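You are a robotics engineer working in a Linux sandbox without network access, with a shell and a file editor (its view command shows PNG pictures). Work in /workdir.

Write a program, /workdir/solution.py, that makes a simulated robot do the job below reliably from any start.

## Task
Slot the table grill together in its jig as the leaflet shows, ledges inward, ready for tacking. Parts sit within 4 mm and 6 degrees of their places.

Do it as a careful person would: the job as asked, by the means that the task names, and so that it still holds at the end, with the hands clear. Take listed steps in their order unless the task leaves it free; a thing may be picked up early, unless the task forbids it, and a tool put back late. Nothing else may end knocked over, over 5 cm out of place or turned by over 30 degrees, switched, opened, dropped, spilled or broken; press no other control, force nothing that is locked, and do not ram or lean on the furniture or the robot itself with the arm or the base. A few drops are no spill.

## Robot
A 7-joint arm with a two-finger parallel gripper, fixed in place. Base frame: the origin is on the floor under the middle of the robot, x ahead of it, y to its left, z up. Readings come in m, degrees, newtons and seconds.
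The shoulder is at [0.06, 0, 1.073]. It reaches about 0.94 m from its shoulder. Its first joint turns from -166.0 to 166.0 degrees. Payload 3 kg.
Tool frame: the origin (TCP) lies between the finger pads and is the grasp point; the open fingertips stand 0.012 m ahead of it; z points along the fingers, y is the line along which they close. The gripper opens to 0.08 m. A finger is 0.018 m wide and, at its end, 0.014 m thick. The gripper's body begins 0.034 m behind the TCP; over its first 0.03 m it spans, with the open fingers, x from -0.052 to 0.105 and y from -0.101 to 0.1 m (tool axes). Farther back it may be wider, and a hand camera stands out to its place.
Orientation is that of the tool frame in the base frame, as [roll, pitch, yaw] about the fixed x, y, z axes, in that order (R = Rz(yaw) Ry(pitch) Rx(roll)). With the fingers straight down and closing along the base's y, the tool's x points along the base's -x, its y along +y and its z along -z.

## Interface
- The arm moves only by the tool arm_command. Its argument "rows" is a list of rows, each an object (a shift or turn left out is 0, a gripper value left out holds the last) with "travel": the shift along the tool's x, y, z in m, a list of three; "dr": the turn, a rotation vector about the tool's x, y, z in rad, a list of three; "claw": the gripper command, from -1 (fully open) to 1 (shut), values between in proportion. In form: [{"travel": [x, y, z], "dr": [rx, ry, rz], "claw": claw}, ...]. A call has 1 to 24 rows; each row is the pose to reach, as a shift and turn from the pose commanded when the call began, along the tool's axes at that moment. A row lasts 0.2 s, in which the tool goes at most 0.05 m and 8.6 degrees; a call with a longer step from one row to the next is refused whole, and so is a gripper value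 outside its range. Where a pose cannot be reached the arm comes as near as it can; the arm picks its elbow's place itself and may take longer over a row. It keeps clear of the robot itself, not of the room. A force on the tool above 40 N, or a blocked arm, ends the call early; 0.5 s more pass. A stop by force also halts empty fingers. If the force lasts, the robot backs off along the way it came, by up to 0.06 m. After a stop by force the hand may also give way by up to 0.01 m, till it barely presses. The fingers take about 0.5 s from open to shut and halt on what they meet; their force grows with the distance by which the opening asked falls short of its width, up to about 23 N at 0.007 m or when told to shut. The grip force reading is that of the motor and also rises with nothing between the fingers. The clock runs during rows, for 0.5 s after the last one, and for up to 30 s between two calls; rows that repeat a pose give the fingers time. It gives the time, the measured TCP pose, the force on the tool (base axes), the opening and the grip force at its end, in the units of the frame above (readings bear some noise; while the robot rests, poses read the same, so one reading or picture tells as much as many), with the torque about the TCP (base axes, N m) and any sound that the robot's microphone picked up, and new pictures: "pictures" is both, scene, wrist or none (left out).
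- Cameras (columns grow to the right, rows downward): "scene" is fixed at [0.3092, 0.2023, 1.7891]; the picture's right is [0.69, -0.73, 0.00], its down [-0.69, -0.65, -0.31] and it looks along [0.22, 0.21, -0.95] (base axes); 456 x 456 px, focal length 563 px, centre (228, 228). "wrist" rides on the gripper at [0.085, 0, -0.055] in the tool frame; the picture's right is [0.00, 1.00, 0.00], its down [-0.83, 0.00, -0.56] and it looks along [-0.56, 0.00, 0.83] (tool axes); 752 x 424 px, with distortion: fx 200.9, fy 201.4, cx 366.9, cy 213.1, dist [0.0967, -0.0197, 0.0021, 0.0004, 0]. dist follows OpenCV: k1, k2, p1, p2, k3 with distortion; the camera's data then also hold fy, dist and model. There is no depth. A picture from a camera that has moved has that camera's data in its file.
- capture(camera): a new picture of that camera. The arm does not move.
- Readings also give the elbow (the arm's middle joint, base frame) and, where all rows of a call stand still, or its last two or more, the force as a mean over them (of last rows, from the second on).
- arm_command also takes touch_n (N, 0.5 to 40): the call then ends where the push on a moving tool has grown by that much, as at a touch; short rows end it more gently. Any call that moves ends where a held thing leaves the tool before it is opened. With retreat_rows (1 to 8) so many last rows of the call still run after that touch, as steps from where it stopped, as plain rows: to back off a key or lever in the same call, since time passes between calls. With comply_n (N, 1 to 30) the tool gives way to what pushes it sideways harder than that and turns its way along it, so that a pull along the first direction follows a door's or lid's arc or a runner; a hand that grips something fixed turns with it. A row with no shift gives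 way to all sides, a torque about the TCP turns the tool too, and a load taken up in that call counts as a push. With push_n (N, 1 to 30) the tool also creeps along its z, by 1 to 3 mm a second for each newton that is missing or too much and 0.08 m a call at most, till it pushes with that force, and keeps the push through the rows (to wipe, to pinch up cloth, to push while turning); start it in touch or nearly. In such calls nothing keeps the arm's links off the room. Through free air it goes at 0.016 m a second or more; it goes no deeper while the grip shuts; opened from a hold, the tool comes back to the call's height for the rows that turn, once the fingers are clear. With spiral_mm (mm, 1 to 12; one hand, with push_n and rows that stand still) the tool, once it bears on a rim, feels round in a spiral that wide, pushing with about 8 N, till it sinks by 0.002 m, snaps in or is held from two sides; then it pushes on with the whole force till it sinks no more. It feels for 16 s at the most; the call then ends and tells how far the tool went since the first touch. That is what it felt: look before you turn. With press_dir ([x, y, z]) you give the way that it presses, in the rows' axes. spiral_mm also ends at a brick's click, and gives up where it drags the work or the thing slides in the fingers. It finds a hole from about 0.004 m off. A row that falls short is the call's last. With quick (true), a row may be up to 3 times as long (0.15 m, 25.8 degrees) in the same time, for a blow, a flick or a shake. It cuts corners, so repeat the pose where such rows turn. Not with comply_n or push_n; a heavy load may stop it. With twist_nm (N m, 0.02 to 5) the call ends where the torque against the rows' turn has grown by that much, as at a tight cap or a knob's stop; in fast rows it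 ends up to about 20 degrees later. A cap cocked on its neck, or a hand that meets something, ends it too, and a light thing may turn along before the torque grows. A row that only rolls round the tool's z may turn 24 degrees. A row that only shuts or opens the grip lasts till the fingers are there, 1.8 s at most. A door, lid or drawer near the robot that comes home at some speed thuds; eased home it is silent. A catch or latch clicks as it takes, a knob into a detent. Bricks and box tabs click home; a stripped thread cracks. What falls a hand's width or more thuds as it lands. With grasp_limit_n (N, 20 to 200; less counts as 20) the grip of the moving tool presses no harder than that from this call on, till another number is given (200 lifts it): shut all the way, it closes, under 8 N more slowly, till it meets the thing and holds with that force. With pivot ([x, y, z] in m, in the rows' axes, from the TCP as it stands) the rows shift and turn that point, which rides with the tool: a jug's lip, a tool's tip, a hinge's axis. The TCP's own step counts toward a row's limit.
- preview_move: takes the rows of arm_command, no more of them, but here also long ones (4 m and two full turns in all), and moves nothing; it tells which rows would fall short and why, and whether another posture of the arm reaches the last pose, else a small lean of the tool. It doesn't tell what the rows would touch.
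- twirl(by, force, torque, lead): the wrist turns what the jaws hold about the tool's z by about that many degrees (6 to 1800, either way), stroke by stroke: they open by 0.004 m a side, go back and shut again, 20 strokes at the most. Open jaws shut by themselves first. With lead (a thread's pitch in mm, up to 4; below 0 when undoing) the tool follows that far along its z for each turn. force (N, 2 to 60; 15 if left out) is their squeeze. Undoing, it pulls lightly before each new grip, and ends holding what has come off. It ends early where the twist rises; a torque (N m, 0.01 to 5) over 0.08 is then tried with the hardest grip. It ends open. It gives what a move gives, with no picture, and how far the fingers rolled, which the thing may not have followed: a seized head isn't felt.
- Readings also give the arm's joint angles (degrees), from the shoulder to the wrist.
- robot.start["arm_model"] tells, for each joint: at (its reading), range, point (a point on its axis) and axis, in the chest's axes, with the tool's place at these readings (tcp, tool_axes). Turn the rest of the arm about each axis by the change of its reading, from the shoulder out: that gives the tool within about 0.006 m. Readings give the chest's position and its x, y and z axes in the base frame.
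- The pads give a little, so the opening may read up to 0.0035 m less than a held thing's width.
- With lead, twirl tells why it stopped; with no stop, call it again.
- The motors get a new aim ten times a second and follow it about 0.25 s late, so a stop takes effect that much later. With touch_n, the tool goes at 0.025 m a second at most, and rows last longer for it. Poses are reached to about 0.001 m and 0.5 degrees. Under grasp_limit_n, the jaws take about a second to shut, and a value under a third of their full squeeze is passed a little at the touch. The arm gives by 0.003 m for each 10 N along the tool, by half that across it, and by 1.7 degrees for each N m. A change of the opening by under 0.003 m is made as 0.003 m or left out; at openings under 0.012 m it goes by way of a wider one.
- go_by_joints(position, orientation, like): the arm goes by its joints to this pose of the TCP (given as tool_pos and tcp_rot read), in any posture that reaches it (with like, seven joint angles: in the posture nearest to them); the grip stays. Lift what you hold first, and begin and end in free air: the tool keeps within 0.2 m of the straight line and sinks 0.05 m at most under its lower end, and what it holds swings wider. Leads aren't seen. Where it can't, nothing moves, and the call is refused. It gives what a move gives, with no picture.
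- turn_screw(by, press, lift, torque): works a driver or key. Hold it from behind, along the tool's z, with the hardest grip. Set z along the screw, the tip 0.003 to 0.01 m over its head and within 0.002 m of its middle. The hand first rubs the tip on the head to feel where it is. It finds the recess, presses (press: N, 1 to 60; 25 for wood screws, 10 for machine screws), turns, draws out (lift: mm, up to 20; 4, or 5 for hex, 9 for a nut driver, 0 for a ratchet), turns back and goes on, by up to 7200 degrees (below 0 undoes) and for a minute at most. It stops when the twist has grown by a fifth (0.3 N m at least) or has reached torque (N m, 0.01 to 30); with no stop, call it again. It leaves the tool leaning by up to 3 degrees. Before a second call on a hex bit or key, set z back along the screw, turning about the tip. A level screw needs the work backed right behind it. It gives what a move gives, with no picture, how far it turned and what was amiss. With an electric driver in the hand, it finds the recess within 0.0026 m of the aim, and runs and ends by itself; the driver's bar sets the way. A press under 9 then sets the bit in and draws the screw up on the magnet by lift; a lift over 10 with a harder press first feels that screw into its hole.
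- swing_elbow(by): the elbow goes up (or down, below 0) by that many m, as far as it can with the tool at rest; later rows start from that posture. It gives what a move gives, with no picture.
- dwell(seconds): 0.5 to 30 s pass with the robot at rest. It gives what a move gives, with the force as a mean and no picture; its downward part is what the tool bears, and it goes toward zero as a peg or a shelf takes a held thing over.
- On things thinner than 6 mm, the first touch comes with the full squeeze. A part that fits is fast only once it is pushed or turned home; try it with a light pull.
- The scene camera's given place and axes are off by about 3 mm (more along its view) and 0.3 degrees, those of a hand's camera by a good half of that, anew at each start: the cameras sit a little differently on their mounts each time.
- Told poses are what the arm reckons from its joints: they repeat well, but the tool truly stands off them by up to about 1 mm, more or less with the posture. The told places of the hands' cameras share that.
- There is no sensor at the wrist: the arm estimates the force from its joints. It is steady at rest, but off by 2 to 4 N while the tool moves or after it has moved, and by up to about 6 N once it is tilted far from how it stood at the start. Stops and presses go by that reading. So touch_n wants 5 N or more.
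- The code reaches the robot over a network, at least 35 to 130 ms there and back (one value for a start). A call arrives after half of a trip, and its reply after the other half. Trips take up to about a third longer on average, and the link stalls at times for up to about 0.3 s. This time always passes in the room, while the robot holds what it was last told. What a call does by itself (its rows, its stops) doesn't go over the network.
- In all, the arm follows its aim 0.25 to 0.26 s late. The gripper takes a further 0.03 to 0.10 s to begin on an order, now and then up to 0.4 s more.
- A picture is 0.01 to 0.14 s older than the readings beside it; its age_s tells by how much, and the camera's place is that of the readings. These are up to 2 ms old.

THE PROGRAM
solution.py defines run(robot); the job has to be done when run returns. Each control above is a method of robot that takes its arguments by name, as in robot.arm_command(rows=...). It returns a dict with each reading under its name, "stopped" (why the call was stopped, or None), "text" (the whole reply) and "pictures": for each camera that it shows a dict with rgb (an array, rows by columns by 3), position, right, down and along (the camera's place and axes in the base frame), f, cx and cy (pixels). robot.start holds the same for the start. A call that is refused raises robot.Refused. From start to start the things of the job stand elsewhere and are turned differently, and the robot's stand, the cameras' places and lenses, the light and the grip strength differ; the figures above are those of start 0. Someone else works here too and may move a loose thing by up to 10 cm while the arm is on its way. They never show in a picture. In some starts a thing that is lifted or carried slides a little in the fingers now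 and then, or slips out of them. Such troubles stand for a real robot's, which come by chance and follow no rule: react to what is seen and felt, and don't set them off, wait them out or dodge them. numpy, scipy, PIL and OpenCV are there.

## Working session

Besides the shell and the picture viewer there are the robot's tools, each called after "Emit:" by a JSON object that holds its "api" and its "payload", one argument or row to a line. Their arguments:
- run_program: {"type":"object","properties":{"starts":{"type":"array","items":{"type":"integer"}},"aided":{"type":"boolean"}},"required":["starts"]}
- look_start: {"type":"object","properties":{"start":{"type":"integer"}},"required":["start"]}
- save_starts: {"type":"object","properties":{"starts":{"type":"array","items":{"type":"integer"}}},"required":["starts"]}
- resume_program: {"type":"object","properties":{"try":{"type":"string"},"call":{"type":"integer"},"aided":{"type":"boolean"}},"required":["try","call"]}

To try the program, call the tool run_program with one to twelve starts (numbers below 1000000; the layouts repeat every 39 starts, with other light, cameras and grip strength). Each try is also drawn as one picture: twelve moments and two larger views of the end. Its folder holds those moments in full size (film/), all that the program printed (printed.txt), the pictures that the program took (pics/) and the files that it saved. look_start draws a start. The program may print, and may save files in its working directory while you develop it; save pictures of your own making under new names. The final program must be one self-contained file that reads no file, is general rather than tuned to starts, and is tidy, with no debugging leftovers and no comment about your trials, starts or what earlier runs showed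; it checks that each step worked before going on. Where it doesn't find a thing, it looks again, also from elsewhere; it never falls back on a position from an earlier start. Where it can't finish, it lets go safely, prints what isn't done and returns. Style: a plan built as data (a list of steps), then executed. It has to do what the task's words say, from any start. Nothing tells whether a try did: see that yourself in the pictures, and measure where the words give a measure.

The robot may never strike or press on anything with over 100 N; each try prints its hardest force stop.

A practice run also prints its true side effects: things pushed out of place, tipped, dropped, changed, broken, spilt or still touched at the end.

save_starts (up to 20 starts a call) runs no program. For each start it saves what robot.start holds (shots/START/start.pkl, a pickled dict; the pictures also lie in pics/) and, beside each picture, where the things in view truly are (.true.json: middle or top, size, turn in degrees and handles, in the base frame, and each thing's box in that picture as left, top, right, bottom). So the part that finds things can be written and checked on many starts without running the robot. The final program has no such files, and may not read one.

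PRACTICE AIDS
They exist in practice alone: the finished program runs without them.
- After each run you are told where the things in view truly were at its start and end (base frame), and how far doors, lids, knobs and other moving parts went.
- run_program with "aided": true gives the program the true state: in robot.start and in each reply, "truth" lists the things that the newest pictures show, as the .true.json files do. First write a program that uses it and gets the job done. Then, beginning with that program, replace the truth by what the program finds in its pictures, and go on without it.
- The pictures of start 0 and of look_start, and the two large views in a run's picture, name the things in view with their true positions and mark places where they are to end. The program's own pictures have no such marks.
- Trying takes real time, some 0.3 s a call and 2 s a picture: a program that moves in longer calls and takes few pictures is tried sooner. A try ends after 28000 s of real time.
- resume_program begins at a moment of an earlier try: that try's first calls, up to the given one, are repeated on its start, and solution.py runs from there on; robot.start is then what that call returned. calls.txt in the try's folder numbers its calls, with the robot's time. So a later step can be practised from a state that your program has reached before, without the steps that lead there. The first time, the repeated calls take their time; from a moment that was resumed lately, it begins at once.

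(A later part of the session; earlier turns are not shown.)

```bash
cd /workdir; cat src/60_job.py
```

```text
# ---------------------------------------------------------------- the job

CLEAR_HEIGHT = 135
JIG_VIEWS = [(0, 0, 200), (-90, 28, 170), (-90, 0, 150), (0, 0, 150), (90, 0, 150), (90, 28, 170), (180, 0, 150)]
BENCH_VIEWS = [(60, 60), (60, -130), (30, -290), (-30, -420), (-140, -330), (-150, -90), (-150, 160), (-10, 260)]
FRONT_VIEWS = [(-110, 60), (-110, -200)]
JIG_AREA = np.array([[(-92, -100, 0), (92, 100, 200)]])
BENCH_AREA = (-10, -90), (290, 460)


def dipped(T, shift, height, tilt=0):
    """The pose T moved to the left, with its left end so much higher and its right end higher still by tilt."""
    return pose(T[:3, 3] + (0, shift, height + tilt / 2), roll=-np.degrees(tilt / 160)) @ placed((0, 0, 0), T[:3, :3])


def upright(part):
    return part.pose[2, 2] > 0.99


def tried_before(T, poses):
    """The cost of a tool pose that is much like some that came to nothing."""
    return sum(6 * (norm(miss[:3]) < 25 and norm(miss[3:]) < 60) + 2 * (norm(miss) < 10)
               for miss in (offset(T, other) for other in poses))


def on_jig(part):
    return box_distance(part.cloud, JIG_AREA) < 0


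class Job:
    def __init__(self, robot, places):
        self.arm, self.places = Arm(robot), places
        self.fixtures, self.loose, self.fitted = [Thing(JIG, np.eye(4))], [], {}
        self.views, self.bench = [], None
        self.clutter = self.first_clutter = np.zeros((0, 3))
        self.held = self.grasp = None
        self.lost, self.failed_grasps, self.pushes = [], [], []
        self.measured = self.surveyed = self.cleared = self.checked = False

    # -------- what stands where

    @property
    def things(self):
        return [*self.fixtures, *self.fitted.values(), *self.loose]

    def room(self, *without):
        return Room([thing for thing in self.things if thing not in without], self.clutter)

    def parts(self, shape):
        return [part for part in self.loose if part.shape is shape]

    def racks(self, shape):
        return [thing for thing in self.fixtures if thing.shape is shape]

    def wanted(self, shape):
        return sum(place.shape is shape and place not in self.fitted for place in self.places)

    def spot_jig(self):
        """Look for the jig with both cameras, turning the arm aside between looks."""
        arm = self.arm
        for bearing in (None, 70, -30, 20, -80, 120):
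            if bearing is not None:
                arm.move(pose(SHOULDER * (1, 1, 0), bearing) @ hand((400, 0, BENCH_HEIGHT + 350)))
            for look in (arm.overview, arm.look):
                guess = guess_jig(look())
                if guess is not None:
                    return guess
        raise Trouble('the jig was not found')

    def measure_jig(self):
        """Set the bench frame on the jig and calibrate the hand camera by it."""
        arm = self.arm
        arm.frame = np.eye(4)
        arm.frame = self.spot_jig()
        arm.move(hand((-60, 0, 300)), gap=80)
        views = []
        for yaw, pitch, height in JIG_VIEWS:
            if arm.reaches(hand((0, 0, height), yaw, pitch)):
                arm.move(hand((0, 0, height), yaw, pitch))
                views.append(arm.look())
        steps = lattice(span(16, 2), span(16, 2), rz=span(6, 1.5))
        jig, mount = calibrate(views, search(views, Thing(JIG, np.eye(4)), steps)[0].pose)
        if jig.score < 0.35:
            raise Trouble('the jig could not be measured')
        arm.frame, arm.mount = arm.frame @ jig.pose, mount
        for view in views:
            view.camera, view.tool = inv(jig.pose) @ view.camera, inv(jig.pose) @ view.tool
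        self.views, self.measured = views, True

    def look_down(self, spots, height=190, yaw=0):
        """Pictures from over these spots, or from as near to them as the arm can come."""
        views, room = [], self.room()
        for spot in spots:
            outward = unit(np.subtract(spot, self.arm.shoulder[:2]))
            poses = (hand((*(spot - back * outward), height), yaw, pitch)
                     for back in (0, 30, -30, 60, -60, 90, 120) for pitch in (10, 0, -10))
            T = next((T for T in poses if self.can_look_from(T, room)), None)
            if T is not None:
                self.travel(T, 80)
                views.append(self.arm.look())
        return views

    def can_look_from(self, T, room):
        on_bench = self.bench is None or depth_in(self.bench, T[:2, 3]) > -45
        return on_bench and self.arm.reaches(T) and room.for_hand(T) > 12

    def survey(self):
        """Look the whole bench over, most closely where a part was lost, and note what stands on it."""
        self.check_grill()
        spots = BENCH_VIEWS + ([] if self.views else [(-40, 60), (-40, -80)])
        ring = [part.at[:2] + way for part in self.lost for way in ((-60, 0), (10, 75), (80, 0), (10, -75))]
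        views = self.views + self.look_down(ring, 165) + self.look_down(spots) + self.look_down(FRONT_VIEWS, yaw=135)
        self.views = []
        self.take_stock(views)
        self.surveyed = True

    def take_stock(self, views):
        before, self.loose = self.loose, []
        if not self.racks(PLATE_RACK):
            self.fixtures += Map(views, *BENCH_AREA).find(PLATE_RACK)[:1]
        for shapes in (PLATES, (ROD, HANDLE, CHARCOAL)):
            bench = Map(views, *BENCH_AREA, self.things)
            for shape in filter(self.wanted, shapes):
                self.loose += apart(bench.find(shape), self.things)[:self.wanted(shape)]
        if not self.racks(ROD_RACK):
            self.fixtures += bench.find(ROD_RACK)[:1]
        for shape in KINDS:
            self.seek_strays(views, shape, [part for part in before if part.shape is shape])
        self.lost = [part for part in self.lost if len(self.parts(part.shape)) < self.wanted(part.shape)]
        self.bench = bench.bench()
        self.clutter = Map(views, *BENCH_AREA, self.things, ()).clutter(self.bench, ALL_LEVELS)
        if not len(self.first_clutter):
            self.first_clutter = self.clutter

    def seek_strays(self, views, shape, before):
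        """Search in all poses for the parts of a shape that were lost, or that are no longer as they were."""
        def among(part, parts):
            return any(norm(part.at - other.at) < 8 for other in parts)

        hints = [part for part in self.lost + before if part.shape is shape and not among(part, self.parts(shape))]
        hints += [part for part in self.lost if part.shape is shape and part not in hints]
        found = [part for part in self.parts(shape) if hints and not among(part, before)]
        self.loose = [part for part in self.loose if part not in found]
        count = self.wanted(shape) - len(self.parts(shape))
        for area in [(part.at[:2], (200, 200)) for part in hints[:2]] + [BENCH_AREA]:
            if count > (len(found) if area is BENCH_AREA else 0):
                found = apart(found + strays(views, shape, *area, self.things, self.first_clutter), self.things)
        self.loose += found[:count]

    def viewpoint(self, thing, aside, room, height=CLEAR_HEIGHT + 10):
        """A tool pose from which the camera sees the whole thing, so far aside of its long axis."""
        outward = unit((thing.middle - self.arm.shoulder) * (1, 1, 0))
        along, now = heading(thing.pose[:3, 0]), lean_and_yaw(self.arm.aim)[1]
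        spot = apply(pose(thing.middle * (1, 1, 0), along), (0, aside, 0))
        options = []
        for yaw, back, pitch, rise in itertools.product((along, along + 180, 0, 180), (0, 40, 80, 120, -50, -100),
                                                        (0, -15, 20), (0, 45)):
            T = hand(spot - back * outward + (0, 0, height + rise), yaw, pitch)
            seen = apply(inv(T @ MOUNT), thing.cloud[::40])
            down = seen[:, 1] / seen[:, 2]
            turn = abs(lean_and_yaw(self.arm.frame @ T)[1] - now)
            cost = abs(back) / 40 + abs(pitch) / 15 + rise / 30 + turn / 200 + 6 * np.mean((down < -0.95) | (down > 0.3))
            options.append((cost, T))
        for _, T in sorted(options, key=lambda option: option[0]):
            if self.can_look_from(T, room):
                return T
        raise Trouble('there is no place to look from')

    def look_at(self, thing, asides=(55, -55), **options):
        room, views = self.room(), []
        for aside in asides:
            self.travel(self.viewpoint(thing, aside, room, **options), 80)
            views.append(self.arm.look())
        return views

    def locate(self, part):
        """Look at a loose part from close by and put its pose right."""
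        for _ in range(3):
            views = self.look_at(part, height=max(CLEAR_HEIGHT + 10, part.cloud[:, 2].max() + 55))
            others = [thing for thing in self.things if thing is not part]
            near = Map(views, part.at[:2], (190, 190),
                       [thing for thing in others if thing not in self.loose or thing.shape in PLATES])
            found = near.find(part.shape)
            if not (upright(part) and any(norm(new.at - part.at) < 8 for new in found)):
                found.append(settle_anyhow(views, part, others))
            found = apart(found, others)
            if not found:
                break
            new = min(found, key=lambda thing: norm(thing.at - part.at))
            if part.shape is HANDLE:
                new = right_way_up(views, new, others)
            moved, part.pose = norm(new.middle - part.middle), new.pose
            if moved < 30:
                fresh = Map(views, part.at[:2], (110, 110), self.things, ()).clutter(self.bench, LOW_LEVELS)
                kept = (abs(self.clutter[:, :2] - part.at[:2]) > 108).any(1) | (self.clutter[:, 2] > 25)
                self.clutter = np.vstack([self.clutter[kept], fresh])
                return
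        self.surveyed = False
        raise Trouble(f'the {KINDS[part.shape].name} is not where it was')

    def inspect(self, place, views):
        """Fit a part at its place; it counts as fitted only if it is seen to sit there."""
        self.fitted.pop(place, None)
        others = self.things
        if place.shape is ROD:
            seen = trace_rod(views, place.pose, [thing for thing in others if thing.shape in (ROD, HANDLE)], 0)
        else:
            steps = lattice(span(6, 1.5), span(4.5, 1.5), span(4, 2), rx=span(3, 1.5) if place.shape is END else (0,))
            seen = best_fit(views, [place] + search(views, place, steps, others), (3, 3, 3, 3, 2, 2), others)
        miss = offset(place.pose, seen.pose)
        if seen.score > (0.5 if place.shape is ROD else 0.2) and norm(miss[:3]) < 3.2 and norm(miss[3:]) < 5:
            self.fitted[place] = seen
        return seen

    # -------- moving about

    def raised(self, T, height):
        """The pose T at this height, moved away from the robot where the arm cannot fold so far."""
        T = shifted(T, z=height - T[2, 3])
        outward = unit((T[:3, 3] - self.arm.shoulder)[:2])
        while self.arm.stretch(T) < NEAREST:
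            T = shifted(T, *4 * outward)
        return T

    def route(self, stops, room):
        """A path by way of these poses that passes over all things: low with a part in hand, else high."""
        arm, boxes = self.arm, [*HAND_BOXES, FINGER_BOX]
        if self.held:
            boxes.append(np.array([self.held.cloud.min(0), self.held.cloud.max(0)]))
        poses = stops[:1] + [T for A, B in zip(stops, stops[1:]) for T in arm.path(A, B, 32)]
        needs = np.array([max(room.headroom(T, boxes), T[2, 3], 0 if self.held else CLEAR_HEIGHT) for T in poses])
        needs = np.minimum(np.maximum.accumulate(needs), np.maximum.accumulate(needs[::-1])[::-1])
        apart = abs(np.arange(len(needs)) - np.arange(len(needs))[:, None])
        poses = [self.raised(T, z) for T, z in zip(poses, (needs - 30 * np.maximum(apart - 1, 0)).max(1))]
        corners = [stops[0], self.raised(stops[0], min(stops[0][2, 3] + 25, poses[0][2, 3])), *poses, stops[-1]]
        return [T for i, (A, B) in enumerate(zip(corners, corners[1:])) if norm(offset(A, B)) > 0.5
                for T in arm.path(A, B, 48 if 1 < i <= len(poses) else 30 if i else 13)] or stops[-1:]

    def travel(self, T, gap=None):
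        """Go to T over the top of everything, and by way of the front where something tall is in the way."""
        arm, room = self.arm, self.room()
        if not self.held and arm.tool[2, 3] < CLEAR_HEIGHT - 10:
            arm.move(self.raised(arm.commanded, CLEAR_HEIGHT))
        if not self.held:
            arm.raise_elbow()
        ends = [arm.commanded, T]
        turned = shifted(T, *0.6 * (ends[0] - T)[:3, 3])
        for radius in (None, 520, 400):
            front = [shifted(P, *unit((P[:3, 3] - arm.shoulder)[:2]) * radius + (arm.shoulder - P[:3, 3])[:2])
                     for P in ends if radius]
            path = self.route([ends[0], *(front or [turned][:bool(self.held and arm.reaches(turned))]), T], room)
            if all(room.for_hand(P) > min(6, room.for_hand(ends[0]), room.for_hand(T)) - 1 for P in path):
                break
        arm.go(path, gap)

    def tool_for(self, T):
        """The tool pose that brings the held part to the pose T."""
        return T @ inv(self.held.pose)

    def fit_cost(self, room, T, opening):
        """How tight it is for the hand to put a part down or pick it up at the tool pose T."""
        cost = room.tightness(T, opening)
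        possible = (cost < np.inf and all(self.arm.reaches(shifted(T, z=z)) for z in (0, 40))
                    and room.for_points(self.arm.forearm(T), 99) > FOREARM_RADIUS)
        return cost if possible else np.inf

    def best_turn(self, room, target, grasp, relative):
        """Of the poses that the target stands for, the one easiest for a part so held, and its cost."""
        if abs(relative[1, 1]) < 0.9:
            return None, np.inf
        poses = [target.pose @ pose(yaw=turn) for turn in KINDS[target.shape].turns]
        costs = [self.fit_cost(room, T @ inv(relative), grasp.width + 4)
                 + abs(heading((T @ inv(relative) @ DOWN)[:3, 0])) / 360 for T in poses]
        return poses[np.argmin(costs)], min(costs)

    def plan_grasp(self, part, room, target=None, limit=np.inf, stride=1):
        """The best grasp of a part and its cost; one that cannot take it straight to the target costs more."""
        kind, best, least = KINDS[part.shape], None, limit
        for cost, grasp in itertools.islice(kind.ranked(part.pose), 0, None, stride):
            if cost >= least:
                break
            T = part.pose @ grasp.pose
            cost += self.fit_cost(room, T, grasp.opening)
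            if cost < least:
                cost += REGRASP * kind.regrasps(grasp) + tried_before(T, self.failed_grasps)
            if target and cost < least:
                cost += min(self.best_turn(room, target, grasp, grasp.grip)[1] / 4, 8)
            if cost < least:
                best, least = grasp, cost
        return best, least
< truncated lines 291-349 >
...ch it stays above."""
        self.arm.feel(shifted(self.tool_for(T), *trim), step)
        return (self.arm.tool @ self.held.pose)[2, 3] - T[2, 3]

    def line_up(self, T):
        self.arm.move(self.tool_for(T), step=12)
        return self.arm.trim(self.tool_for(T), self.held.at)

    def lower(self, T, trim, past=0):
        """Lower the held part to T, trying a little to each side where it catches."""
        for dx, dy in ((0, 0), (0, 1), (0, -1), (1, 0), (-1, 0), (1, 1), (-1, -1), (1, -1), (-1, 1)):
            aside = trim + 1.4 * T[:3, :2] @ (dx, dy) * (1, 1, 0)
            if dx or dy:
                self.arm.move(shifted(self.arm.commanded, z=3))
                self.arm.move(shifted(self.tool_for(T), *aside[:2], (self.arm.commanded - self.tool_for(T))[2, 3]))
            if self.feel_to(shifted(T, z=-past), aside) - past < (4.5 if self.held.shape is ROD else 2):
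                return
        raise Trouble(f'the {KINDS[self.held.shape].name} would not go down')

    def mesh_side_plate(self, T):
        """Start a side plate's slots on the end plates, which may lean: one first, then drawn over to the other."""
        left, right = (apply(seen.pose, (0, 0, 70))[1] - place.at[1] for place, seen in
                       sorted(self.fitted.items(), key=lambda item: -item[0].at[1]) if place.shape is END)
        drop = 9 if abs(left - right) > 2 else 0
        if not drop:
            left = right = (left + right) / 2
        trim = self.line_up(dipped(T, left, 70, drop))
        self.lower(dipped(T, left, 24, drop), trim)
        if drop:
            across = right + 0.6 * np.sign(left - right)
            self.feel_to(dipped(T, across, 24, drop), trim, 2)
            self.lower(dipped(T, across, 24), trim)
        self.feel_to(dipped(T, 0, 22), trim, 2)
        self.fitted.update({place: place for place in self.fitted if place.shape is END})
        return trim

    def dip_charcoal_plate(self, T):
        """Bring the charcoal plate in past the rim one end after the other, for the grill may lean a little."""
        trim = self.line_up(dipped(T, -4, 65, 26))
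        self.lower(dipped(T, -4, 48, 26), trim)
        self.feel_to(dipped(T, 2.5, 46, 26), trim, 2)
        self.lower(dipped(T, 2.5, 27, 26), trim)
        self.feel_to(dipped(T, 0, 24), trim)
        return trim

    def release(self):
        arm = self.arm
        arm.holding, self.held = 0, None
        arm.grip(max(14, self.grasp.width + 6))
        arm.move(shifted(arm.commanded, *35 * way_up(arm.commanded)), step=10)

    def put(self, target, entry, lead_in=None):
        """Put the held part at the target; tells whether it could be taken there as it is held."""
        for tries_left in (2, 1, 0):
            T = self.hover(target, entry)
            if T is None:
                return False
            try:
                self.lower(T, lead_in(T) if lead_in else self.line_up(shifted(T, z=entry + 5)), 2)
                break
            except Trouble:
                if not (tries_left and self.arm.holding):
                    raise
        self.release()
        return True

    def holders(self, shape, room):
        """The free notches or slits for a part, the handiest first."""
        if shape is ROD:
            notches = [rack.pose @ pose((0, y, 20)) for rack in self.racks(ROD_RACK) for y in span(80, 40)]
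            for T, x in itertools.product(sorted(notches, key=lambda T: abs(norm(T[:2, 3]) - 250)), (0, 13, -13)):
                if room.for_part(Thing(shape, shifted(T, z=10) @ pose((x, 0, 0)))) > 4.5:
                    yield T @ pose((x, 0, 0))
        elif shape in PLATES:
            for T in (T for rack in self.racks(PLATE_RACK) for T in slits(rack)):
                if room.for_part(Thing(shape, shifted(T, z=30))) > 6:
                    yield T

    def spots(self, shape, rest, room, margin):
        """Frames in which a part may take this rest: on the rim of a rack, or on the free bench."""
        if shape in PLATES and rest.regrasps < 2:
            racks = self.racks(ROD_RACK) + self.racks(PLATE_RACK) if rest.regrasps else ()
            for rack, inset, x, yaw in itertools.product(racks, (22, 15), (0, 12, -12), (0, 180)):
                F = rack.pose @ pose(yaw=yaw) @ pose((x, rack.shape.cloud[:, 1].max() - inset, 0))
                rise = room.top_under(Thing(shape, F @ rest.pose)) - SHELF_HEIGHT
                if abs(rise) < 7:
                    yield shifted(F, z=rise)
            return
        places = sorted(lattice(range(-220, 120, 20), range(-340, 320, 20))[:, :3], key=lambda at: norm(at + (160, 0, 0)))
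        for at, yaw in itertools.product(places, range(0, 180 if shape is ROD else 360, 90)):
            spot = Thing(shape, pose(at, yaw) @ rest.pose)
            if (depth_in(self.bench, spot.cloud[::9, :2]).min() > margin + 5 and room.for_part(spot) > margin
                    and not on_jig(spot)):
                yield pose(at, yaw)

    def set_down(self, T):
        """Lower the held part to T, or as far as it goes, and let go."""
        self.travel(self.tool_for(shifted(T, z=12 + KINDS[self.held.shape].slide)))
        self.feel_to(shifted(T, z=-3), self.arm.trim(self.arm.commanded))
        self.release()

    def lay_aside(self):
        """Put the held part down where it is easy to take up again, as nearly the right way up as the grasp allows."""
        shape, room = self.held.shape, self.room()
        kind, opening, later = KINDS[shape], self.grasp.width + 6, room if shape in PLATES else self.later_room()
        for T in self.holders(shape, room):
            if self.put(Thing(shape, T), 22 if shape in PLATES else 8):
                return self.loose.append(Thing(shape, T))
        for rest, (margin, limit) in itertools.product(kind.rests, ((20, 4), (8, 12))):
            T = kind.letting_go(rest, self.held.pose, opening)
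            for F in self.spots(shape, rest, room, margin) if T is not None else ():
                part = Thing(shape, F @ rest.pose)
                if (self.fit_cost(room, self.tool_for(shifted(F @ T, z=5)), opening) < limit + 6
                        and self.plan_grasp(part, later, limit=limit + REGRASP * rest.regrasps)[0]):
                    self.set_down(F @ T)
                    return self.loose.append(part)
        raise Trouble(f'there is no place to lay the {kind.name} aside')

    def later_room(self, *without):
        """The room as it will be when the grill stands in the jig."""
        things = [thing for thing in self.things if thing.shape not in PLATES and thing not in without]
        return Room(things + [place for place in self.places if place.shape in (*PLATES, ROD)], self.clutter)

    def plan_push(self, part, room, limit):
        """The cheapest way to move a part to where it is easier to grasp: a tool pose, a shift, and whether to press."""
        best, turns = None, [heading(part.pose[:3, 0]) + turn for turn in range(0, 360, 90)]
        for turn in turns + list(range(0, 0 if part.shape is ROD else 360, 45)):
            way = pose(yaw=turn)[:3, 0]
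            holds = sorted(pushes(part, way), key=lambda hold: hold[0])
            for length in (30, 50, 80, 120, 170):
                goal, stroke = Thing(part.shape, shifted(part.pose, *length * way)), min(length, 60) * way
                if not room.lets_slide(part, length * way) or depth_in(self.bench, goal.cloud[:, :2]).min() < 5:
                    break
                effort = 3 + length / 50
                grasp, grasping = self.plan_grasp(goal, room, None, min(limit - effort, 3 * REGRASP), 3)
                for cost, T, pressing in holds if grasp else ():
                    cost += effort + grasping + tried_before(T, self.pushes)
                    if cost < limit:
                        cost += max(self.fit_cost(room, shifted(T, *k * stroke), 0) for k in np.linspace(0, 1.1, 5)) / 2
                    if cost < limit:
                        best, limit = (T, stroke, pressing), cost
        return best

    def push(self, part, T, shift, pressing):
        """Move a part along with the shut fingers, from behind or by pressing on it."""
        arm = self.arm
        self.pushes.append(T)
        self.reach_in(T, 0, 22, 2 * pressing)
        start, slack = arm.tool, BACKLASH * unit(shift) * (not pressing)
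        if pressing:
            arm.follow(arm.path(arm.commanded, shifted(arm.commanded, *shift), 6), push_n=8)
            arm.aim = arm.told
        else:
            arm.feel(shifted(arm.commanded, *shift + slack), 5, 10)
        part.pose = shifted(part.pose, *((arm.tool - start)[:3, 3] - slack) * (1, 1, 0))
        arm.move(shifted(arm.commanded, *(0, 0, 30) - slack), step=10)

    def take(self, part, target=None):
        """Look at a part and grasp it, after pushing it out of a tight place if need be."""
        for pushes_left in range(5, -1, -1):
            self.locate(part)
            room = self.room(part)
            cost = self.plan_grasp(part, room)[1]
            racked = part.shape in PLATES and upright(part)
            plan = pushes_left and cost > 7 and not racked and part.middle[2] < 70 and self.plan_push(part, room, cost)
            if not plan:
                break
            self.push(part, *plan)
        grasp = self.plan_grasp(part, room, target)[0]
        if grasp is None:
            self.surveyed = False
            raise Trouble(f'there is no room to grasp the {KINDS[part.shape].name}')
        self.pick(part, grasp)

    # -------- the steps

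    def in_the_way(self, part):
        """Whether a part lies on the jig, or could hardly be grasped once the grill stands there."""
        if on_jig(part) or part.shape in PLATES:
            return on_jig(part)
        later = self.plan_grasp(part, self.later_room(part), limit=16)[1]
        return later >= 16 or later > 6 and self.plan_grasp(part, self.room(part), limit=later - 3)[0] is not None

    def clear_jig(self):
        for part in sorted(self.loose, key=lambda part: -part.at[2]):
            if self.in_the_way(part):
                self.take(part)
                self.lay_aside()
        self.cleared = True

    def fit(self, place):
        """Take a part, set it in its place and see that it sits there."""
        shape, kind = place.shape, KINDS[place.shape]
        if not self.parts(shape):
            self.surveyed = False
            raise Trouble(f'no {kind.name} was found')
        on_top = sorted(filter(on_jig, self.loose), key=lambda part: -part.cloud[:, 2].mean())
        first = on_top + [part for part in self.parts(shape) if shape is not ROD and not upright(part)]
        part = first[0] if first else min(self.parts(shape), key=lambda part: norm(part.at[:2]) / 500
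                                          + self.plan_grasp(part, self.room(part), place, 20)[1])
        if part.shape is shape and norm(part.at - place.at) < 5 and self.check(place, part):
            return
        self.take(part, place if part.shape is shape else None)
        lead_in = {SIDE: self.mesh_side_plate, CHARCOAL: self.dip_charcoal_plate}.get(shape)
        if part.shape is shape and len(on_top) < 2 and self.put(place, kind.entry, lead_in):
            self.check(place)
        else:
            self.lay_aside()

    def check(self, place, part=None):
        """Look whether a part sits in its place; if not, it is noted as loose."""
        self.loose = [other for other in self.loose if other is not part]
        inward, views = -np.sign(place.at[:2] @ place.pose[:2, 1] + 1e-6), []
        for asides in ([0], [25, -25]) if place.shape is ROD else ([45 * inward], [15 * inward, -30 * inward]):
            self.fitted[place] = place
            views += self.look_at(place, asides, height=170)
            seen = self.inspect(place, views)
            if place in self.fitted:
                return True
        self.loose.append(part or seen)
        return False

    def check_grill(self):
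        """See that the parts that merely rest on the grill have kept their places."""
        places = [place for place in self.fitted if place.shape in (ROD, HANDLE)]
        views = self.look_at(Thing(CHARCOAL, pose((0, 0, 109))), (30, -30), height=175) if places else []
        for place in places:
            self.inspect(place, views)
            if place not in self.fitted:
                self.check(place)
        self.checked = True

    def note(self, trouble):
        """After a part has left the fingers or the hand has met something, nothing is known for sure."""
        if self.held and not self.arm.holding:
            self.lost.append(Thing(self.held.shape, self.arm.tool @ self.held.pose))
            self.held = None
        if isinstance(trouble, (Slipped, Bumped)):
            self.surveyed = False

    def withdraw(self):
        """Set down what is still in the hand, and lift the hand clear."""
        arm = self.arm
        if self.held:
            arm.feel(shifted(arm.commanded, z=-(arm.tool @ self.held.pose)[2, 3]), 5)
            self.release()
        if self.measured:
            arm.move(self.raised(arm.commanded, max(arm.commanded[2, 3], 200)))


PLACES = [
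    ('the right end plate', Thing(END, pose((0, -80, 8)))),
    ('the left end plate', Thing(END, pose((0, 80, 8), 180))),
    ('the far side plate', Thing(SIDE, pose((60, 0, 48), 90))),
    ('the near side plate', Thing(SIDE, pose((-60, 0, 48), 90))),
    ('the charcoal plate', Thing(CHARCOAL, pose((0, 0, 53), 90))),
    *((f'rod {i + 1}', Thing(ROD, pose((0, y, 109)))) for i, y in enumerate(span(56, 28))),
    ('the right handle', Thing(HANDLE, pose((0, -80, 89), -90))),
    ('the left handle', Thing(HANDLE, pose((0, 80, 89), 90))),
]


@dataclass(eq=False)
class Step:
    """Something to do whenever its goal does not hold, so many times at the most."""
    name: str
    action: Callable
    goal: Callable
    tries: int


def fitting(name, place):
    return Step(f'fit {name}', lambda job: job.fit(place), lambda job: place in job.fitted, 14)


PLAN = [
    Step('find the jig', Job.measure_jig, lambda job: job.measured, 4),
    Step('empty the hand', Job.lay_aside, lambda job: not job.held, 8),
    Step('look the bench over', Job.survey, lambda job: job.surveyed, 24),
    Step('clear the jig', Job.clear_jig, lambda job: job.cleared, 9),
    *(fitting(name, place) for name, place in PLACES),
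    Step('check the grill', Job.check_grill, lambda job: job.checked, 6),
]


def run(robot):
    job, tried = Job(robot, [place for _, place in PLACES]), Counter()
    while (left := [step for step in PLAN if not step.goal(job)]) and tried[left[0]] < left[0].tries:
        tried[left[0]] += 1
        try:
            left[0].action(job)
        except Trouble as trouble:
            print(f'{left[0].name}: {trouble}')
            job.note(trouble)
    with suppress(Trouble):
        job.withdraw()
    print('Not done: ' + ', '.join(step.name for step in left) if left else 'The grill is slotted together.')
```

```bash
cd /workdir; sed -n 288,352p src/60_job.py; cat src/40_arm.py
```

```text
            if cost < least:
                best, least = grasp, cost
        return best, least

    def reach_in(self, T, gap, height, deeper=0):
        """Feel the way down to T from so high above it, and deeper till the fingers just touch."""
        arm, above = self.arm, shifted(T, *height * way_up(T))
        self.travel(above, gap)
        trim = arm.trim(above)
        if arm.feel(shifted(T, *trim - (0, 0, deeper)), 5, 6) and arm.tool[2, 3] > T[2, 3] + 2.5:
            raise Trouble('the fingers met something on their way down')
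        pressed = (arm.tool - arm.commanded)[2, 3] + trim[2]
        if deeper and pressed > 0.4:
            arm.move(shifted(arm.commanded, z=pressed + 0.5))

    def pick(self, part, grasp):
        """Close the fingers on a part; one that they take askew is swung up about its far edge."""
        arm, kind = self.arm, KINDS[part.shape]
        self.failed_grasps.append(part.pose @ grasp.pose)
        self.reach_in(part.pose @ grasp.pose, grasp.opening, kind.slide + 22, 2.5 * grasp.shallow)
        arm.grip(0)
        held = Thing(part.shape, grasp.closed(inv(arm.tool) @ part.pose))
        if grasp.askew > 5 and grasp.width / 2 < arm.gap < grasp.opening - 3:
            far = 2 * part.shape.middle - grasp.site[:3, 3]
            swing = apply(part.pose, far) - apply(arm.tool @ held.pose, far)
            arm.feel(shifted(arm.commanded, *swing[:2], max(swing[2], 0) + 4), 5, 20)
        if not max(grasp.width / 2, grasp.width - 4) < arm.gap < grasp.width + 2.2:
            arm.grip(min(max(grasp.opening, arm.gap + 6), 80))
            raise Trouble(f'the fingers missed the {kind.name}')
        self.failed_grasps.pop()
        self.loose.remove(part)
        arm.holding, self.held, self.grasp, self.checked = grasp.width, held, grasp, False

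    def read_grip(self):
        """See how the held part sits between the pads, for it may have slid."""
        view, shape = self.arm.look(), self.held.shape
        seen, pads = Thing(shape, view.tool @ self.held.pose), inv(self.held.pose)[:3, 3]
        slides = np.arange(-KINDS[shape].slide, 10 if self.grasp.askew else 2, 0.5)
        if shape is ROD:
            seen.pose = centre_rod([view], seen.pose)
        elif shape in PLATES:
            step = search_edge_on(view, seen, lattice(span(8, 0.5), z=slides, ry=span(12, 0.5)), pads)
            if abs(step).max() > 2.2:
                seen.pose = seen.pose @ pose(pads) @ nudge(step) @ pose(-pads)
        else:
            guesses = search([view], seen, lattice(span(6, 1), z=slides[::2], ry=span(18, 1.5)), keep=3, pivot=pads)
            seen = best_fit([view], [seen, *guesses], (2, 0.4, 2, 0.5, 2, 0.5))
        self.held = Thing(shape, inv(view.tool) @ seen.pose, seen.score)

    def hover(self, target, entry):
        """Bring the held part over a target and read the grip; gives the pose to lower it to, or None."""
        room = self.room()
        T, cost = self.best_turn(room, target, self.grasp, self.held.pose)
        if cost < np.inf:
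            self.travel(self.tool_for(shifted(T, z=entry + 5 + KINDS[target.shape].slide)))
            self.read_grip()
            if self.fit_cost(room, self.tool_for(T), self.grasp.width + 4) < np.inf:
                return T
        return None

    def feel_to(self, T, trim, step=3):
        """Move the held part to T as far as it goes; gives the height by which it stays above."""
        self.arm.feel(shifted(self.tool_for(T), *trim), step)
        return (self.arm.tool @ self.held.pose)[2, 3] - T[2, 3]

# ---------------------------------------------------------------- the arm

SHOULDER = np.array([60., 0, 1073])
NEAREST, FARTHEST = 218, 708
FOREARM_RADIUS = 68


class Slipped(Trouble):
    """The held part has left the fingers."""


class Bumped(Trouble):
    """The hand has met something where the way seemed free."""


def lean_and_yaw(T):
    """A base frame tool pose as its lean from the vertical and its yaw within the last joint's range."""
    axis = np.cross([0, 0, -1.], T[:3, 2])
    lean = unit(axis) * np.arctan2(norm(axis), -T[2, 2])
    upright = Rotation.from_rotvec(-lean).as_matrix() @ (T @ DOWN)[:3, :3]
    bearing = heading(T[:3, 3] - SHOULDER)
    return lean, bearing + (heading(upright[:, 0]) - bearing + 135) % 360 - 135


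class Arm:
    """The robot, moved and read in the frame of the bench; holding is the width between its pads, or 0."""

    def __init__(self, robot):
        self.robot, self.reading = robot, robot.start
        self.frame, self.mount = np.eye(4), MOUNT
        self.aim, self.holding = self.told, 0

    @property
    def told(self):
        return pose(np.array(self.reading['tool_pos']) * 1000, *self.reading['tcp_rot'][::-1])

    @property
    def tool(self):
        return inv(self.frame) @ self.told

    @property
    def commanded(self):
        return inv(self.frame) @ self.aim

    @property
    def lag(self):
        return norm(offset(self.aim, self.told)[:3])

    @property
    def gap(self):
        return self.reading['finger_gap'] * 1000

    @property
    def shoulder(self):
        return apply(inv(self.frame), SHOULDER)

    def wrist(self, T):
        """Where the wrist's middle stands for this tool pose."""
        flange = T[:3, 3] - 207 * T[:3, 2] - self.shoulder
        return self.shoulder + flange - 88 * unit(flange - flange @ T[:3, 2] * T[:3, 2])

    def stretch(self, T):
        return norm(self.wrist(T) - self.shoulder)

    def forearm(self, T):
        """The middles of balls that enclose the wrist and the end of the forearm."""
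        inward = unit(self.shoulder - self.wrist(T))
        across = unit(np.cross(inward, T[:3, 2]))
        return self.wrist(T) + [a * inward + b * across for a in (0, 80) for b in (-80, 0, 80)]

    def reaches(self, T):
        roll = lean_and_yaw(self.frame @ T)[1] - heading((self.frame @ T)[:3, 3] - SHOULDER)
        return NEAREST < self.stretch(T) < FARTHEST and -112 < roll < 202

    def path(self, A, B, step=40):
        """The poses on the straight way from A to B, one for each row."""
        start, goal = self.frame @ A, self.frame @ B
        (lean, yaw), (end_lean, end_yaw) = lean_and_yaw(start), lean_and_yaw(goal)
        way = goal[:3, 3] - start[:3, 3]
        count = int(max(norm(way) / step, (abs(end_yaw - yaw) + np.degrees(norm(end_lean - lean))) / 7.5)) + 1
        shares = np.cumsum(np.r_[0.4, np.ones(count), 0.4] if count > 2 else np.ones(count))
        return [inv(self.frame) @ nudge(np.r_[start[:3, 3] + k * way, np.degrees(lean + k * (end_lean - lean))])
                @ hand((0, 0, 0), yaw + k * (end_yaw - yaw)) for k in shares / shares[-1]]

    def command(self, rows, **options):
        try:
            self.reading = self.robot.arm_command(rows=rows, **options)
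        except self.robot.Refused as refusal:
            raise Trouble(f'a move was refused: {refusal}')

    def check_hold(self):
        if self.holding and (self.gap < self.holding / 2 or 'left the tool' in (self.reading['stopped'] or '')):
            self.holding = 0
            raise Slipped('the part slipped out of the fingers')

    def follow(self, path, gap=None, **options):
        """Send the rows of a path; tells whether the robot stopped on the way."""
        grip = {} if gap is None else {'claw': 1 - gap / 40}
        for first in range(0, len(path), 24):
            steps = [offset(self.commanded, stop) for stop in path[first:first + 24]]
            rows = [{'travel': (s[:3] / 1000).tolist(), 'dr': np.radians(s[3:]).tolist(), **grip} for s in steps]
            self.command(rows, **options)
            stopped = self.reading['stopped']
            self.aim = self.told if stopped else self.aim @ nudge(steps[-1])
            self.check_hold()
            if stopped or self.lag > 8:
                return bool(stopped)
        return False

    def go(self, path, gap=None):
        """Follow a path through free air."""
        for allowed in (2.5, 6):
            if self.follow(path, gap):
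                raise Bumped(f'the arm was stopped ({self.reading["stopped"]})')
            if self.lag < allowed:
                return
            if norm(self.reading['wrist_force']) > 8:
                raise Bumped('the hand met something')
            if norm((self.tool - path[-1])[:3, 3]) > 15:
                break
            self.aim = self.told
            path = self.path(self.commanded, path[-1])
        self.aim = self.told
        raise Trouble('the arm does not reach that far')

    def move(self, T, step=40, gap=None):
        self.go(self.path(self.commanded, T, step), gap)

    def feel(self, T, step=3, touch=7):
        """Go slowly to T or till the hand meets something; tells whether it did."""
        return self.follow(self.path(self.commanded, T, step), touch_n=touch) or self.lag > 4

    def trim(self, T, point=(0, 0, 0)):
        """Correct the tool till a point of it stands as it would at T; gives the shift that takes."""
        for _ in range(3):
            miss = apply(T, point) - apply(self.tool, point)
            if norm(miss * (1, 1, 0.6)) < 0.75:
                break
            self.move(shifted(self.commanded, *np.clip(0.8 * miss, -3, 3)))
        return (self.commanded - T)[:3, 3]

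    def raise_elbow(self):
        """Bring the elbow back up where it has wandered to one side."""
        elbow = np.array(self.reading['elbow']) * 1000 - SHOULDER
        wrist = apply(self.told, (0, 0, -207)) - SHOULDER
        if abs(elbow @ unit(np.cross(wrist, (0, 0, 1)))) > 90:
            self.reading = self.robot.swing_elbow(by=0.3)
            self.check_hold()

    def grip(self, gap):
        self.command([{'claw': 1 - gap / 40}] * 2)

    def look(self):
        """A picture of the hand camera, with the arm at rest."""
        self.command([{}], pictures='wrist')
        self.check_hold()
        picture = self.reading['pictures']['wrist']
        tool = inv(self.frame) @ placed(self.told[:3, 3], camera_axes(picture) @ MOUNT[:3, :3].T)
        return View(picture, tool @ self.mount, tool, self.gap)

    def overview(self):
        picture = self.robot.capture(camera='scene')['pictures']['scene']
        return View(picture, inv(self.frame) @ placed(np.array(picture['position']) * 1000, camera_axes(picture)))
```

```bash
cd /workdir; cat src/50_grasps.py
```

```text
# ---------------------------------------------------------------- grasps and the room for them

FINGERTIP = 12.3
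LOW_THINGS, TALL_THINGS = 29, 170
MOST_LEAN, MOST_TORQUE = 47, 130
AWKWARD, REGRASP = 6, 20
BACKLASH = 5
FINGER_BOX = np.array([(-11, -67, -34), (11, 67, FINGERTIP)])
HAND_BOXES = np.array([
    [(-21, -102, -75), (21, 102, -34)], [(-28, -102, -125), (28, 102, -75)],
    [(-55, -18, -82), (0, 18, -44)], [(72, -14, -84), (109, 14, -49)], [(0, -6, -102), (85, 6, -70)],
    [(-46, -92, -165), (46, 46, -110)], [(-60, -60, -300), (60, 60, -165)]], float)


def finger_boxes(opening):
    half = opening / 2
    return np.array([[(-9, -half - 14.5, -8), (9, half + 14.5, FINGERTIP)],
                     [(-10, -half - 20, -15), (10, half + 20, -8)],
                     [(-11, -half - 27, -34), (11, half + 27, -15)]])


def box_distance(points, boxes):
    return min(np.maximum(low - points, points - high).max(1).min(initial=99) for low, high in boxes)


def lowest(T, boxes):
    return (np.minimum(boxes[:, 0] * T[2, :3], boxes[:, 1] * T[2, :3]).sum(1) + T[2, 3]).min()


def way_up(T):
    """The steepest direction in which the fingers can leave what is between them."""
    return unit((0, 0, 1) - T[2, 1] * T[:3, 1])


@dataclass(eq=False)
class Grasp:
    """A tool pose in a part's frame. The pads close on a width along the site's y, at first askew to it."""
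    pose: np.ndarray
    site: np.ndarray
    width: float
    opening: float
    cost: float
    shallow: bool = False
    askew: float = 0

    def closed(self, relative):
        """The part's pose in the tool frame once the pads have closed flat on it."""
        site = relative @ self.site
        x, y = unit(site[:3, 0] * (1, 0, 1)), np.array([0, np.sign(site[1, 1]), 0])
        axes = np.c_[x, y, np.cross(x, y)]
        return placed(-axes @ (inv(site)[:3, 3] * (1, 0, 1)), axes) @ inv(self.site)

    @cached_property
    def grip(self):
        return self.closed(inv(self.pose))


def grasps(site, width, openings, shifts=(0,), pitches=(0,), rolls=(0,), depths=(None,), extra=0):
    """Grasps down along a site's z; a depth is how far the lowest finger corner goes past the site."""
    for opening, shift, pitch, roll, depth, yaw in itertools.product(openings, shifts, pitches, rolls, depths, (0, 180)):
        cost = (shift / 30) ** 2 + (pitch / 12) ** 2 + (roll / 4) ** 2 + (openings[0] - opening) / 6 + yaw / 1800
        back, past = 0, FINGERTIP
        if depth is not None:
            past = depth - 9 * abs(np.sin(np.radians(pitch))) - (opening / 2 + 14.5) * abs(np.sin(np.radians(roll)))
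            back = FINGERTIP - past / np.cos(np.radians(pitch))
            bite = FINGERTIP - back + 9 * abs(np.tan(np.radians(pitch)))
            cost += (depths[0] - depth) / 6 + max(0, 3.5 - bite) * 2 if bite > 1.2 else np.inf
        if cost < np.inf:
            yield Grasp(site @ hand((shift, 0, 0), yaw, pitch, roll) @ pose((0, 0, -back)), site, width, opening,
                        cost + extra, past < 5)


def pinches(site):
    """Grasps of a sheet's edge, out of which the site's z points; askew, they turn the sheet as they close."""
    for bite, pitch, askew, yaw in itertools.product((20, 13, 8), span(30, 15), (*span(50, 10), 57, -57, 63, -63), (0, 180)):
        turn = np.radians(abs(askew))
        opening = max(16, bite * np.tan(turn) + 4 / np.cos(turn) + 4)
        edge = (0, np.sign(askew) * (4 - opening / 2) * min(abs(askew) / 30, 1), FINGERTIP - bite)
        yield Grasp(site @ hand((0, 0, 0), yaw, pitch, askew) @ inv(pose(edge)), site, 3, opening,
                    AWKWARD + (20 - bite) / 4 + (pitch / 20) ** 2 + (askew / 30) ** 2, askew=abs(askew))


def plate_grasps(site, edges, across):
    """The usual grasp, pinches at edges (x, z, turn), and grasps from edge to edge (x, low z, high z)."""
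    yield from grasps(site, 3, (16, 12))
    for (x, z, turn), side in itertools.product(edges, (1, -1)):
        yield from pinches(pose((side * x, 0, z), pitch=side * turn)) if x or side > 0 else ()
    for (x, low, high), roll in itertools.product(across, (90, -90)):
        site = pose((x, 0, (low + high) / 2), roll=roll) @ pose((0, 0, 1.5))
        yield from grasps(site, high - low, (80, high - low + 8), (0,), span(30, 10), (0,), (7.5, 4.4, 2),
                          AWKWARD + abs(x) / 14)


def charcoal_grasps():
    yield from grasps(pose((0, 0, 30)), 4, (22, 14), span(12, 12), span(30, 10), span(20, 4))
    for turn, half in ((0, 56.3), (90, 76.3), (180, 56.3), (270, 76.3)):
        yield from pinches(pose((0, 0, 1.5), turn, roll=90) @ pose((0, 0, half)))


def handle_grasps():
    """By the bars from either side, by the roller's ends, and across the roller."""
    for roll in (0, 180):
        yield from grasps(pose((19.5, 0, 12), roll=roll) @ pose((0, 0, 2.5)), 25, (40, 32), (0,), span(20, 10), span(8, 4))
    for turn in range(0, 360, 10):
        yield from grasps(pose((44, 0, 11), pitch=turn), 70, (80,), depths=(12, 8, 4), extra=AWKWARD)
    for y, closing, turn in itertools.product((-24, 0, 24), (0, 90), range(0, 360, 15)):
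        site = pose((44, y, 11), pitch=closing) @ pose(yaw=90, pitch=turn)
        yield from grasps(site, 22, (32,), depths=(12, 8), extra=AWKWARD + 2)


@dataclass(eq=False)
class Rest:
    """A way to lie: the pose, the regrasps still needed from it, and from how far off a part topples into it."""
    pose: np.ndarray
    regrasps: int
    slack: float


@dataclass(eq=False)
class Kind:
    """What the hand needs to know of a part: entry is the height over its place at which it meets its guides."""
    name: str
    shape: Shape
    weight: float
    entry: float
    slide: float
    turns: tuple
    rests: list
    grasps: list

    def __post_init__(self):
        self.grasps = list(self.grasps)
        self.costs = np.array([grasp.cost for grasp in self.grasps])
        self.poses = np.array([grasp.pose for grasp in self.grasps])

    def ranked(self, T):
        """The grasps of a part at the pose T with their costs, the best first, as far as they come from above."""
        lean = np.degrees(np.arccos(np.clip(-self.poses[:, :3, 2] @ T[2, :3], -1, 1)))
        torque = self.weight * np.cross(self.shape.middle - self.poses[:, :3, 3], T[2, :3])
        torque = abs(np.sum(torque * self.poses[:, :3, 1], 1))
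        costs = self.costs + (np.maximum(lean - 25, 0) / 12) ** 2 + np.maximum(torque - 70, 0) / 15
        return ((costs[i], self.grasps[i]) for i in np.argsort(costs) if lean[i] < MOST_LEAN and torque[i] < MOST_TORQUE)

    def letting_go(self, rest, grip, opening):
        """The pose from which a part so held settles into this rest, with the hand clear of the bench; or None."""
        lean, resting = np.degrees(lean_and_yaw(rest.pose @ inv(grip))[0]), apply(rest.pose, self.shape.cloud)
        for less in np.arange(0, rest.slack + 1, 5):
            P = nudge(np.r_[0, 0, 0, -less * unit(lean)]) @ rest.pose
            points = apply(P, self.shape.cloud)
            foot = points[:, 2] < points[:, 2].min() + 1
            P = shifted(P, *(resting - points)[foot, :2].mean(0), resting[:, 2].min() - points[:, 2].min())
            T = P @ inv(grip)
            fall = max(0, 0.5 - lowest(T, finger_boxes(opening)), 4 - lowest(T, HAND_BOXES))
            torque = self.weight * np.cross(apply(grip, self.shape.middle), T[2, :3])[1]
            if norm(lean) - less < MOST_LEAN - 4 and fall < 6 and abs(torque) < MOST_TORQUE:
                return shifted(P, z=fall)
        return None

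    @cache
    def regrasps(self, grasp):
        """How many more grasps it takes after this one; infinite where the hand runs into the part itself."""
        points = apply(grasp.grip, self.shape.cloud)
        beside = points[abs(points[:, 1]) > grasp.width / 2 + 1]
        if (box_distance(beside, finger_boxes(grasp.opening)) < 0.5
                or box_distance(np.vstack([points, apply(inv(grasp.pose), self.shape.cloud)]), HAND_BOXES) < 1.5):
            return np.inf
        return next((rest.regrasps for rest in self.rests
                     if self.letting_go(rest, grasp.grip, grasp.width + 5) is not None), np.inf)


SHELF_HEIGHT = 25


def plate_rests(middle):
    """Upright in the rack, level on a shelf with the top edge to +y and over its rim, or flat on the bench."""
    level = [pose((0, -middle, 1.5), yaw, roll=roll) for yaw, roll in ((0, -90), (180, 90))]
    return [Rest(pose((0, 0, RACK_FLOOR)), 0, 0), *(Rest(shifted(T, z=SHELF_HEIGHT), 1, 0) for T in level),
            *(Rest(T, 2, 65) for T in level)]


KINDS = {kind.shape: kind for kind in (
    Kind('end plate', END, 2.5, 14, 32, (0,), plate_rests(56), plate_grasps(
        pose((0, 0, 84)), [(0, 95, 0), (36, 105, 0), (78, 55, 90), (0, 28, 180), (58, 0, 180)], [(0, 28, 95)])),
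    Kind('side plate', SIDE, 2.5, 65, 32, (0, 180), plate_rests(31), plate_grasps(
        pose((0, 0, 44)), [(14, 65, 0), (42, 65, 0), (100, 33, 90), (0, 0, 180), (40, 0, 180)],
        [(x, 0, 65) for x in span(42, 14)[::2]])),
    Kind('charcoal plate', CHARCOAL, 2.5, 60, 10, (0, 180), [Rest(np.eye(4), 0, 60)], charcoal_grasps()),
    Kind('rod', ROD, 0.9, 10, 8, (0, 180), [Rest(pose((0, 0, 5)), 0, 20)],
         grasps(np.eye(4), 9.2, (22, 16), (*span(72, 12), 66, -66), span(40, 10), span(6, 3), (11, 7, 4.4, 2.8))),
    Kind('handle', HANDLE, 0.8, 24, 10, (0,),
         [Rest(np.eye(4), 0, 30), Rest(pose((0, 0, 6), pitch=-90), 1, 15), Rest(pose((0, 0, 24), roll=180), 2, 30)],
         handle_grasps()))}


def pushes(part, way):
    """Poses of the shut fingers to move a part this way from: (cost, pose, whether they press on its top)."""
    cloud, middle = part.cloud, part.middle
    ahead, aside = (cloud - middle) @ way, (cloud - middle) @ np.cross((0, 0, 1), way)
    rear = cloud[np.argmin(np.where(abs(aside) < 7, ahead + abs(aside), np.inf))]
    tops = [max(np.flatnonzero(norm((cloud - cloud[i])[:, :2], axis=1) < 17), key=lambda k: cloud[k, 2])
            for i in thinned(cloud * (1, 1, 0), 30)]
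    rolls = part.shape is ROD and abs(part.pose[:3, 0] @ way) < 0.9
    for turn, pitch in itertools.product(range(0, 360, 90), span(30, 10)):
        T = hand((0, 0, 0), heading(way) + turn, pitch) @ pose((0, 0, -FINGERTIP))
        tip = apply(T, lattice((-9, 9), (-14.5, 14.5), (FINGERTIP - 8, FINGERTIP))[:, :3])
        if part.shape in (ROD, HANDLE):
            at = (rear - ((tip @ way).max() + BACKLASH) * way) * (1, 1, 0)
            yield abs(pitch) / 10, shifted(T, *at[:2], max(cloud[:, 2].min(), 0) + 1.5 - tip[:, 2].min()), False
        for k in tops if not (rolls or part.shape is ROD and pitch) else ():
            cost = 1 + abs(pitch) / 10 + abs(aside[k]) / 15 + max(0, -ahead[k]) / 40
            yield cost, shifted(T, *cloud[k] - (0, 0, tip[:, 2].min())), True


class Room:
    """The free space among things and clutter."""

    def __init__(self, things, clutter):
        self.points = np.vstack([clutter, *(thing.cloud for thing in things)])
        high = self.points[self.points[:, 2] > 10]
        self.high = high[np.unique(np.round(high / 5), axis=0, return_index=True)[1]]
        self.tree = cKDTree(self.points)

    def for_fingers(self, T, opening):
        """The clearance of the fingers, in which that under their tips counts fivefold."""
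        boxes = finger_boxes(opening)
        near = apply(inv(T), self.points[self.tree.query_ball_point(T[:3, 3], opening / 2 + 48)])
        return min(box_distance(near * (1, 1, 5), boxes * (1, 1, 5)), 5 * lowest(T, boxes))

    def for_hand(self, T):
        near = (self.high - T[:3, 3]) @ T[:3, :3]
        near = near[(near[:, 2] < -10) & (abs(near[:, 0] - 25) < 110) & (abs(near[:, 1]) < 125)]
        return min(box_distance(near, HAND_BOXES), lowest(T, HAND_BOXES), 22)

    def for_points(self, points, most=40):
        return self.tree.query(points, distance_upper_bound=most)[0].min()

    def for_part(self, thing):
        return self.for_points(thing.cloud[::3])

    def top_under(self, thing):
        """The height of the tallest point under or close by a thing."""
        return self.points[depth_in(footprint(thing.cloud), self.points[:, :2]) > -5, 2].max(initial=0)

    def lets_slide(self, thing, shift):
        """Whether a thing can slide by this shift without running into anything."""
        cloud = thing.cloud
        level = self.points[(self.points[:, 2] > cloud[:, 2].min() + 3.5) & (self.points[:, 2] < cloud[:, 2].max() + 9), :2]
        swept = level[depth_in(footprint(np.vstack([cloud, cloud + shift])), level) > 2]
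        return (depth_in(footprint(cloud), swept) > -1).all()

    def headroom(self, T, boxes, margin=13):
        """The height at which the tool lifts these boxes over all things here but the very tall."""
        upright = pose(T[:3, 3], heading(T[:3, 1]))
        corners = apply(inv(upright) @ T, [list(itertools.product(*box.T)) for box in boxes])
        low, high = corners.min(1), corners.max(1)
        points = self.high[(self.high[:, 2] > LOW_THINGS) & (self.high[:, 2] < TALL_THINGS)]
        flat = apply(inv(upright), points)[:, None, :2]
        under = ((flat > low[:, :2] - margin) & (flat < high[:, :2] + margin)).all(2)
        return (np.max(under * points[:, 2:], 0, initial=LOW_THINGS) - low[:, 2]).max() + margin

    def tightness(self, T, opening):
        """A cost that grows as the hand's clearances shrink; infinite where it does not fit."""
        fingers = self.for_fingers(T, opening)
        body = self.for_hand(T) if fingers > 0.8 else 0
        return max(0, 5 - fingers) + max(0, 12 - body) / 2 if body > 1.5 else np.inf
```

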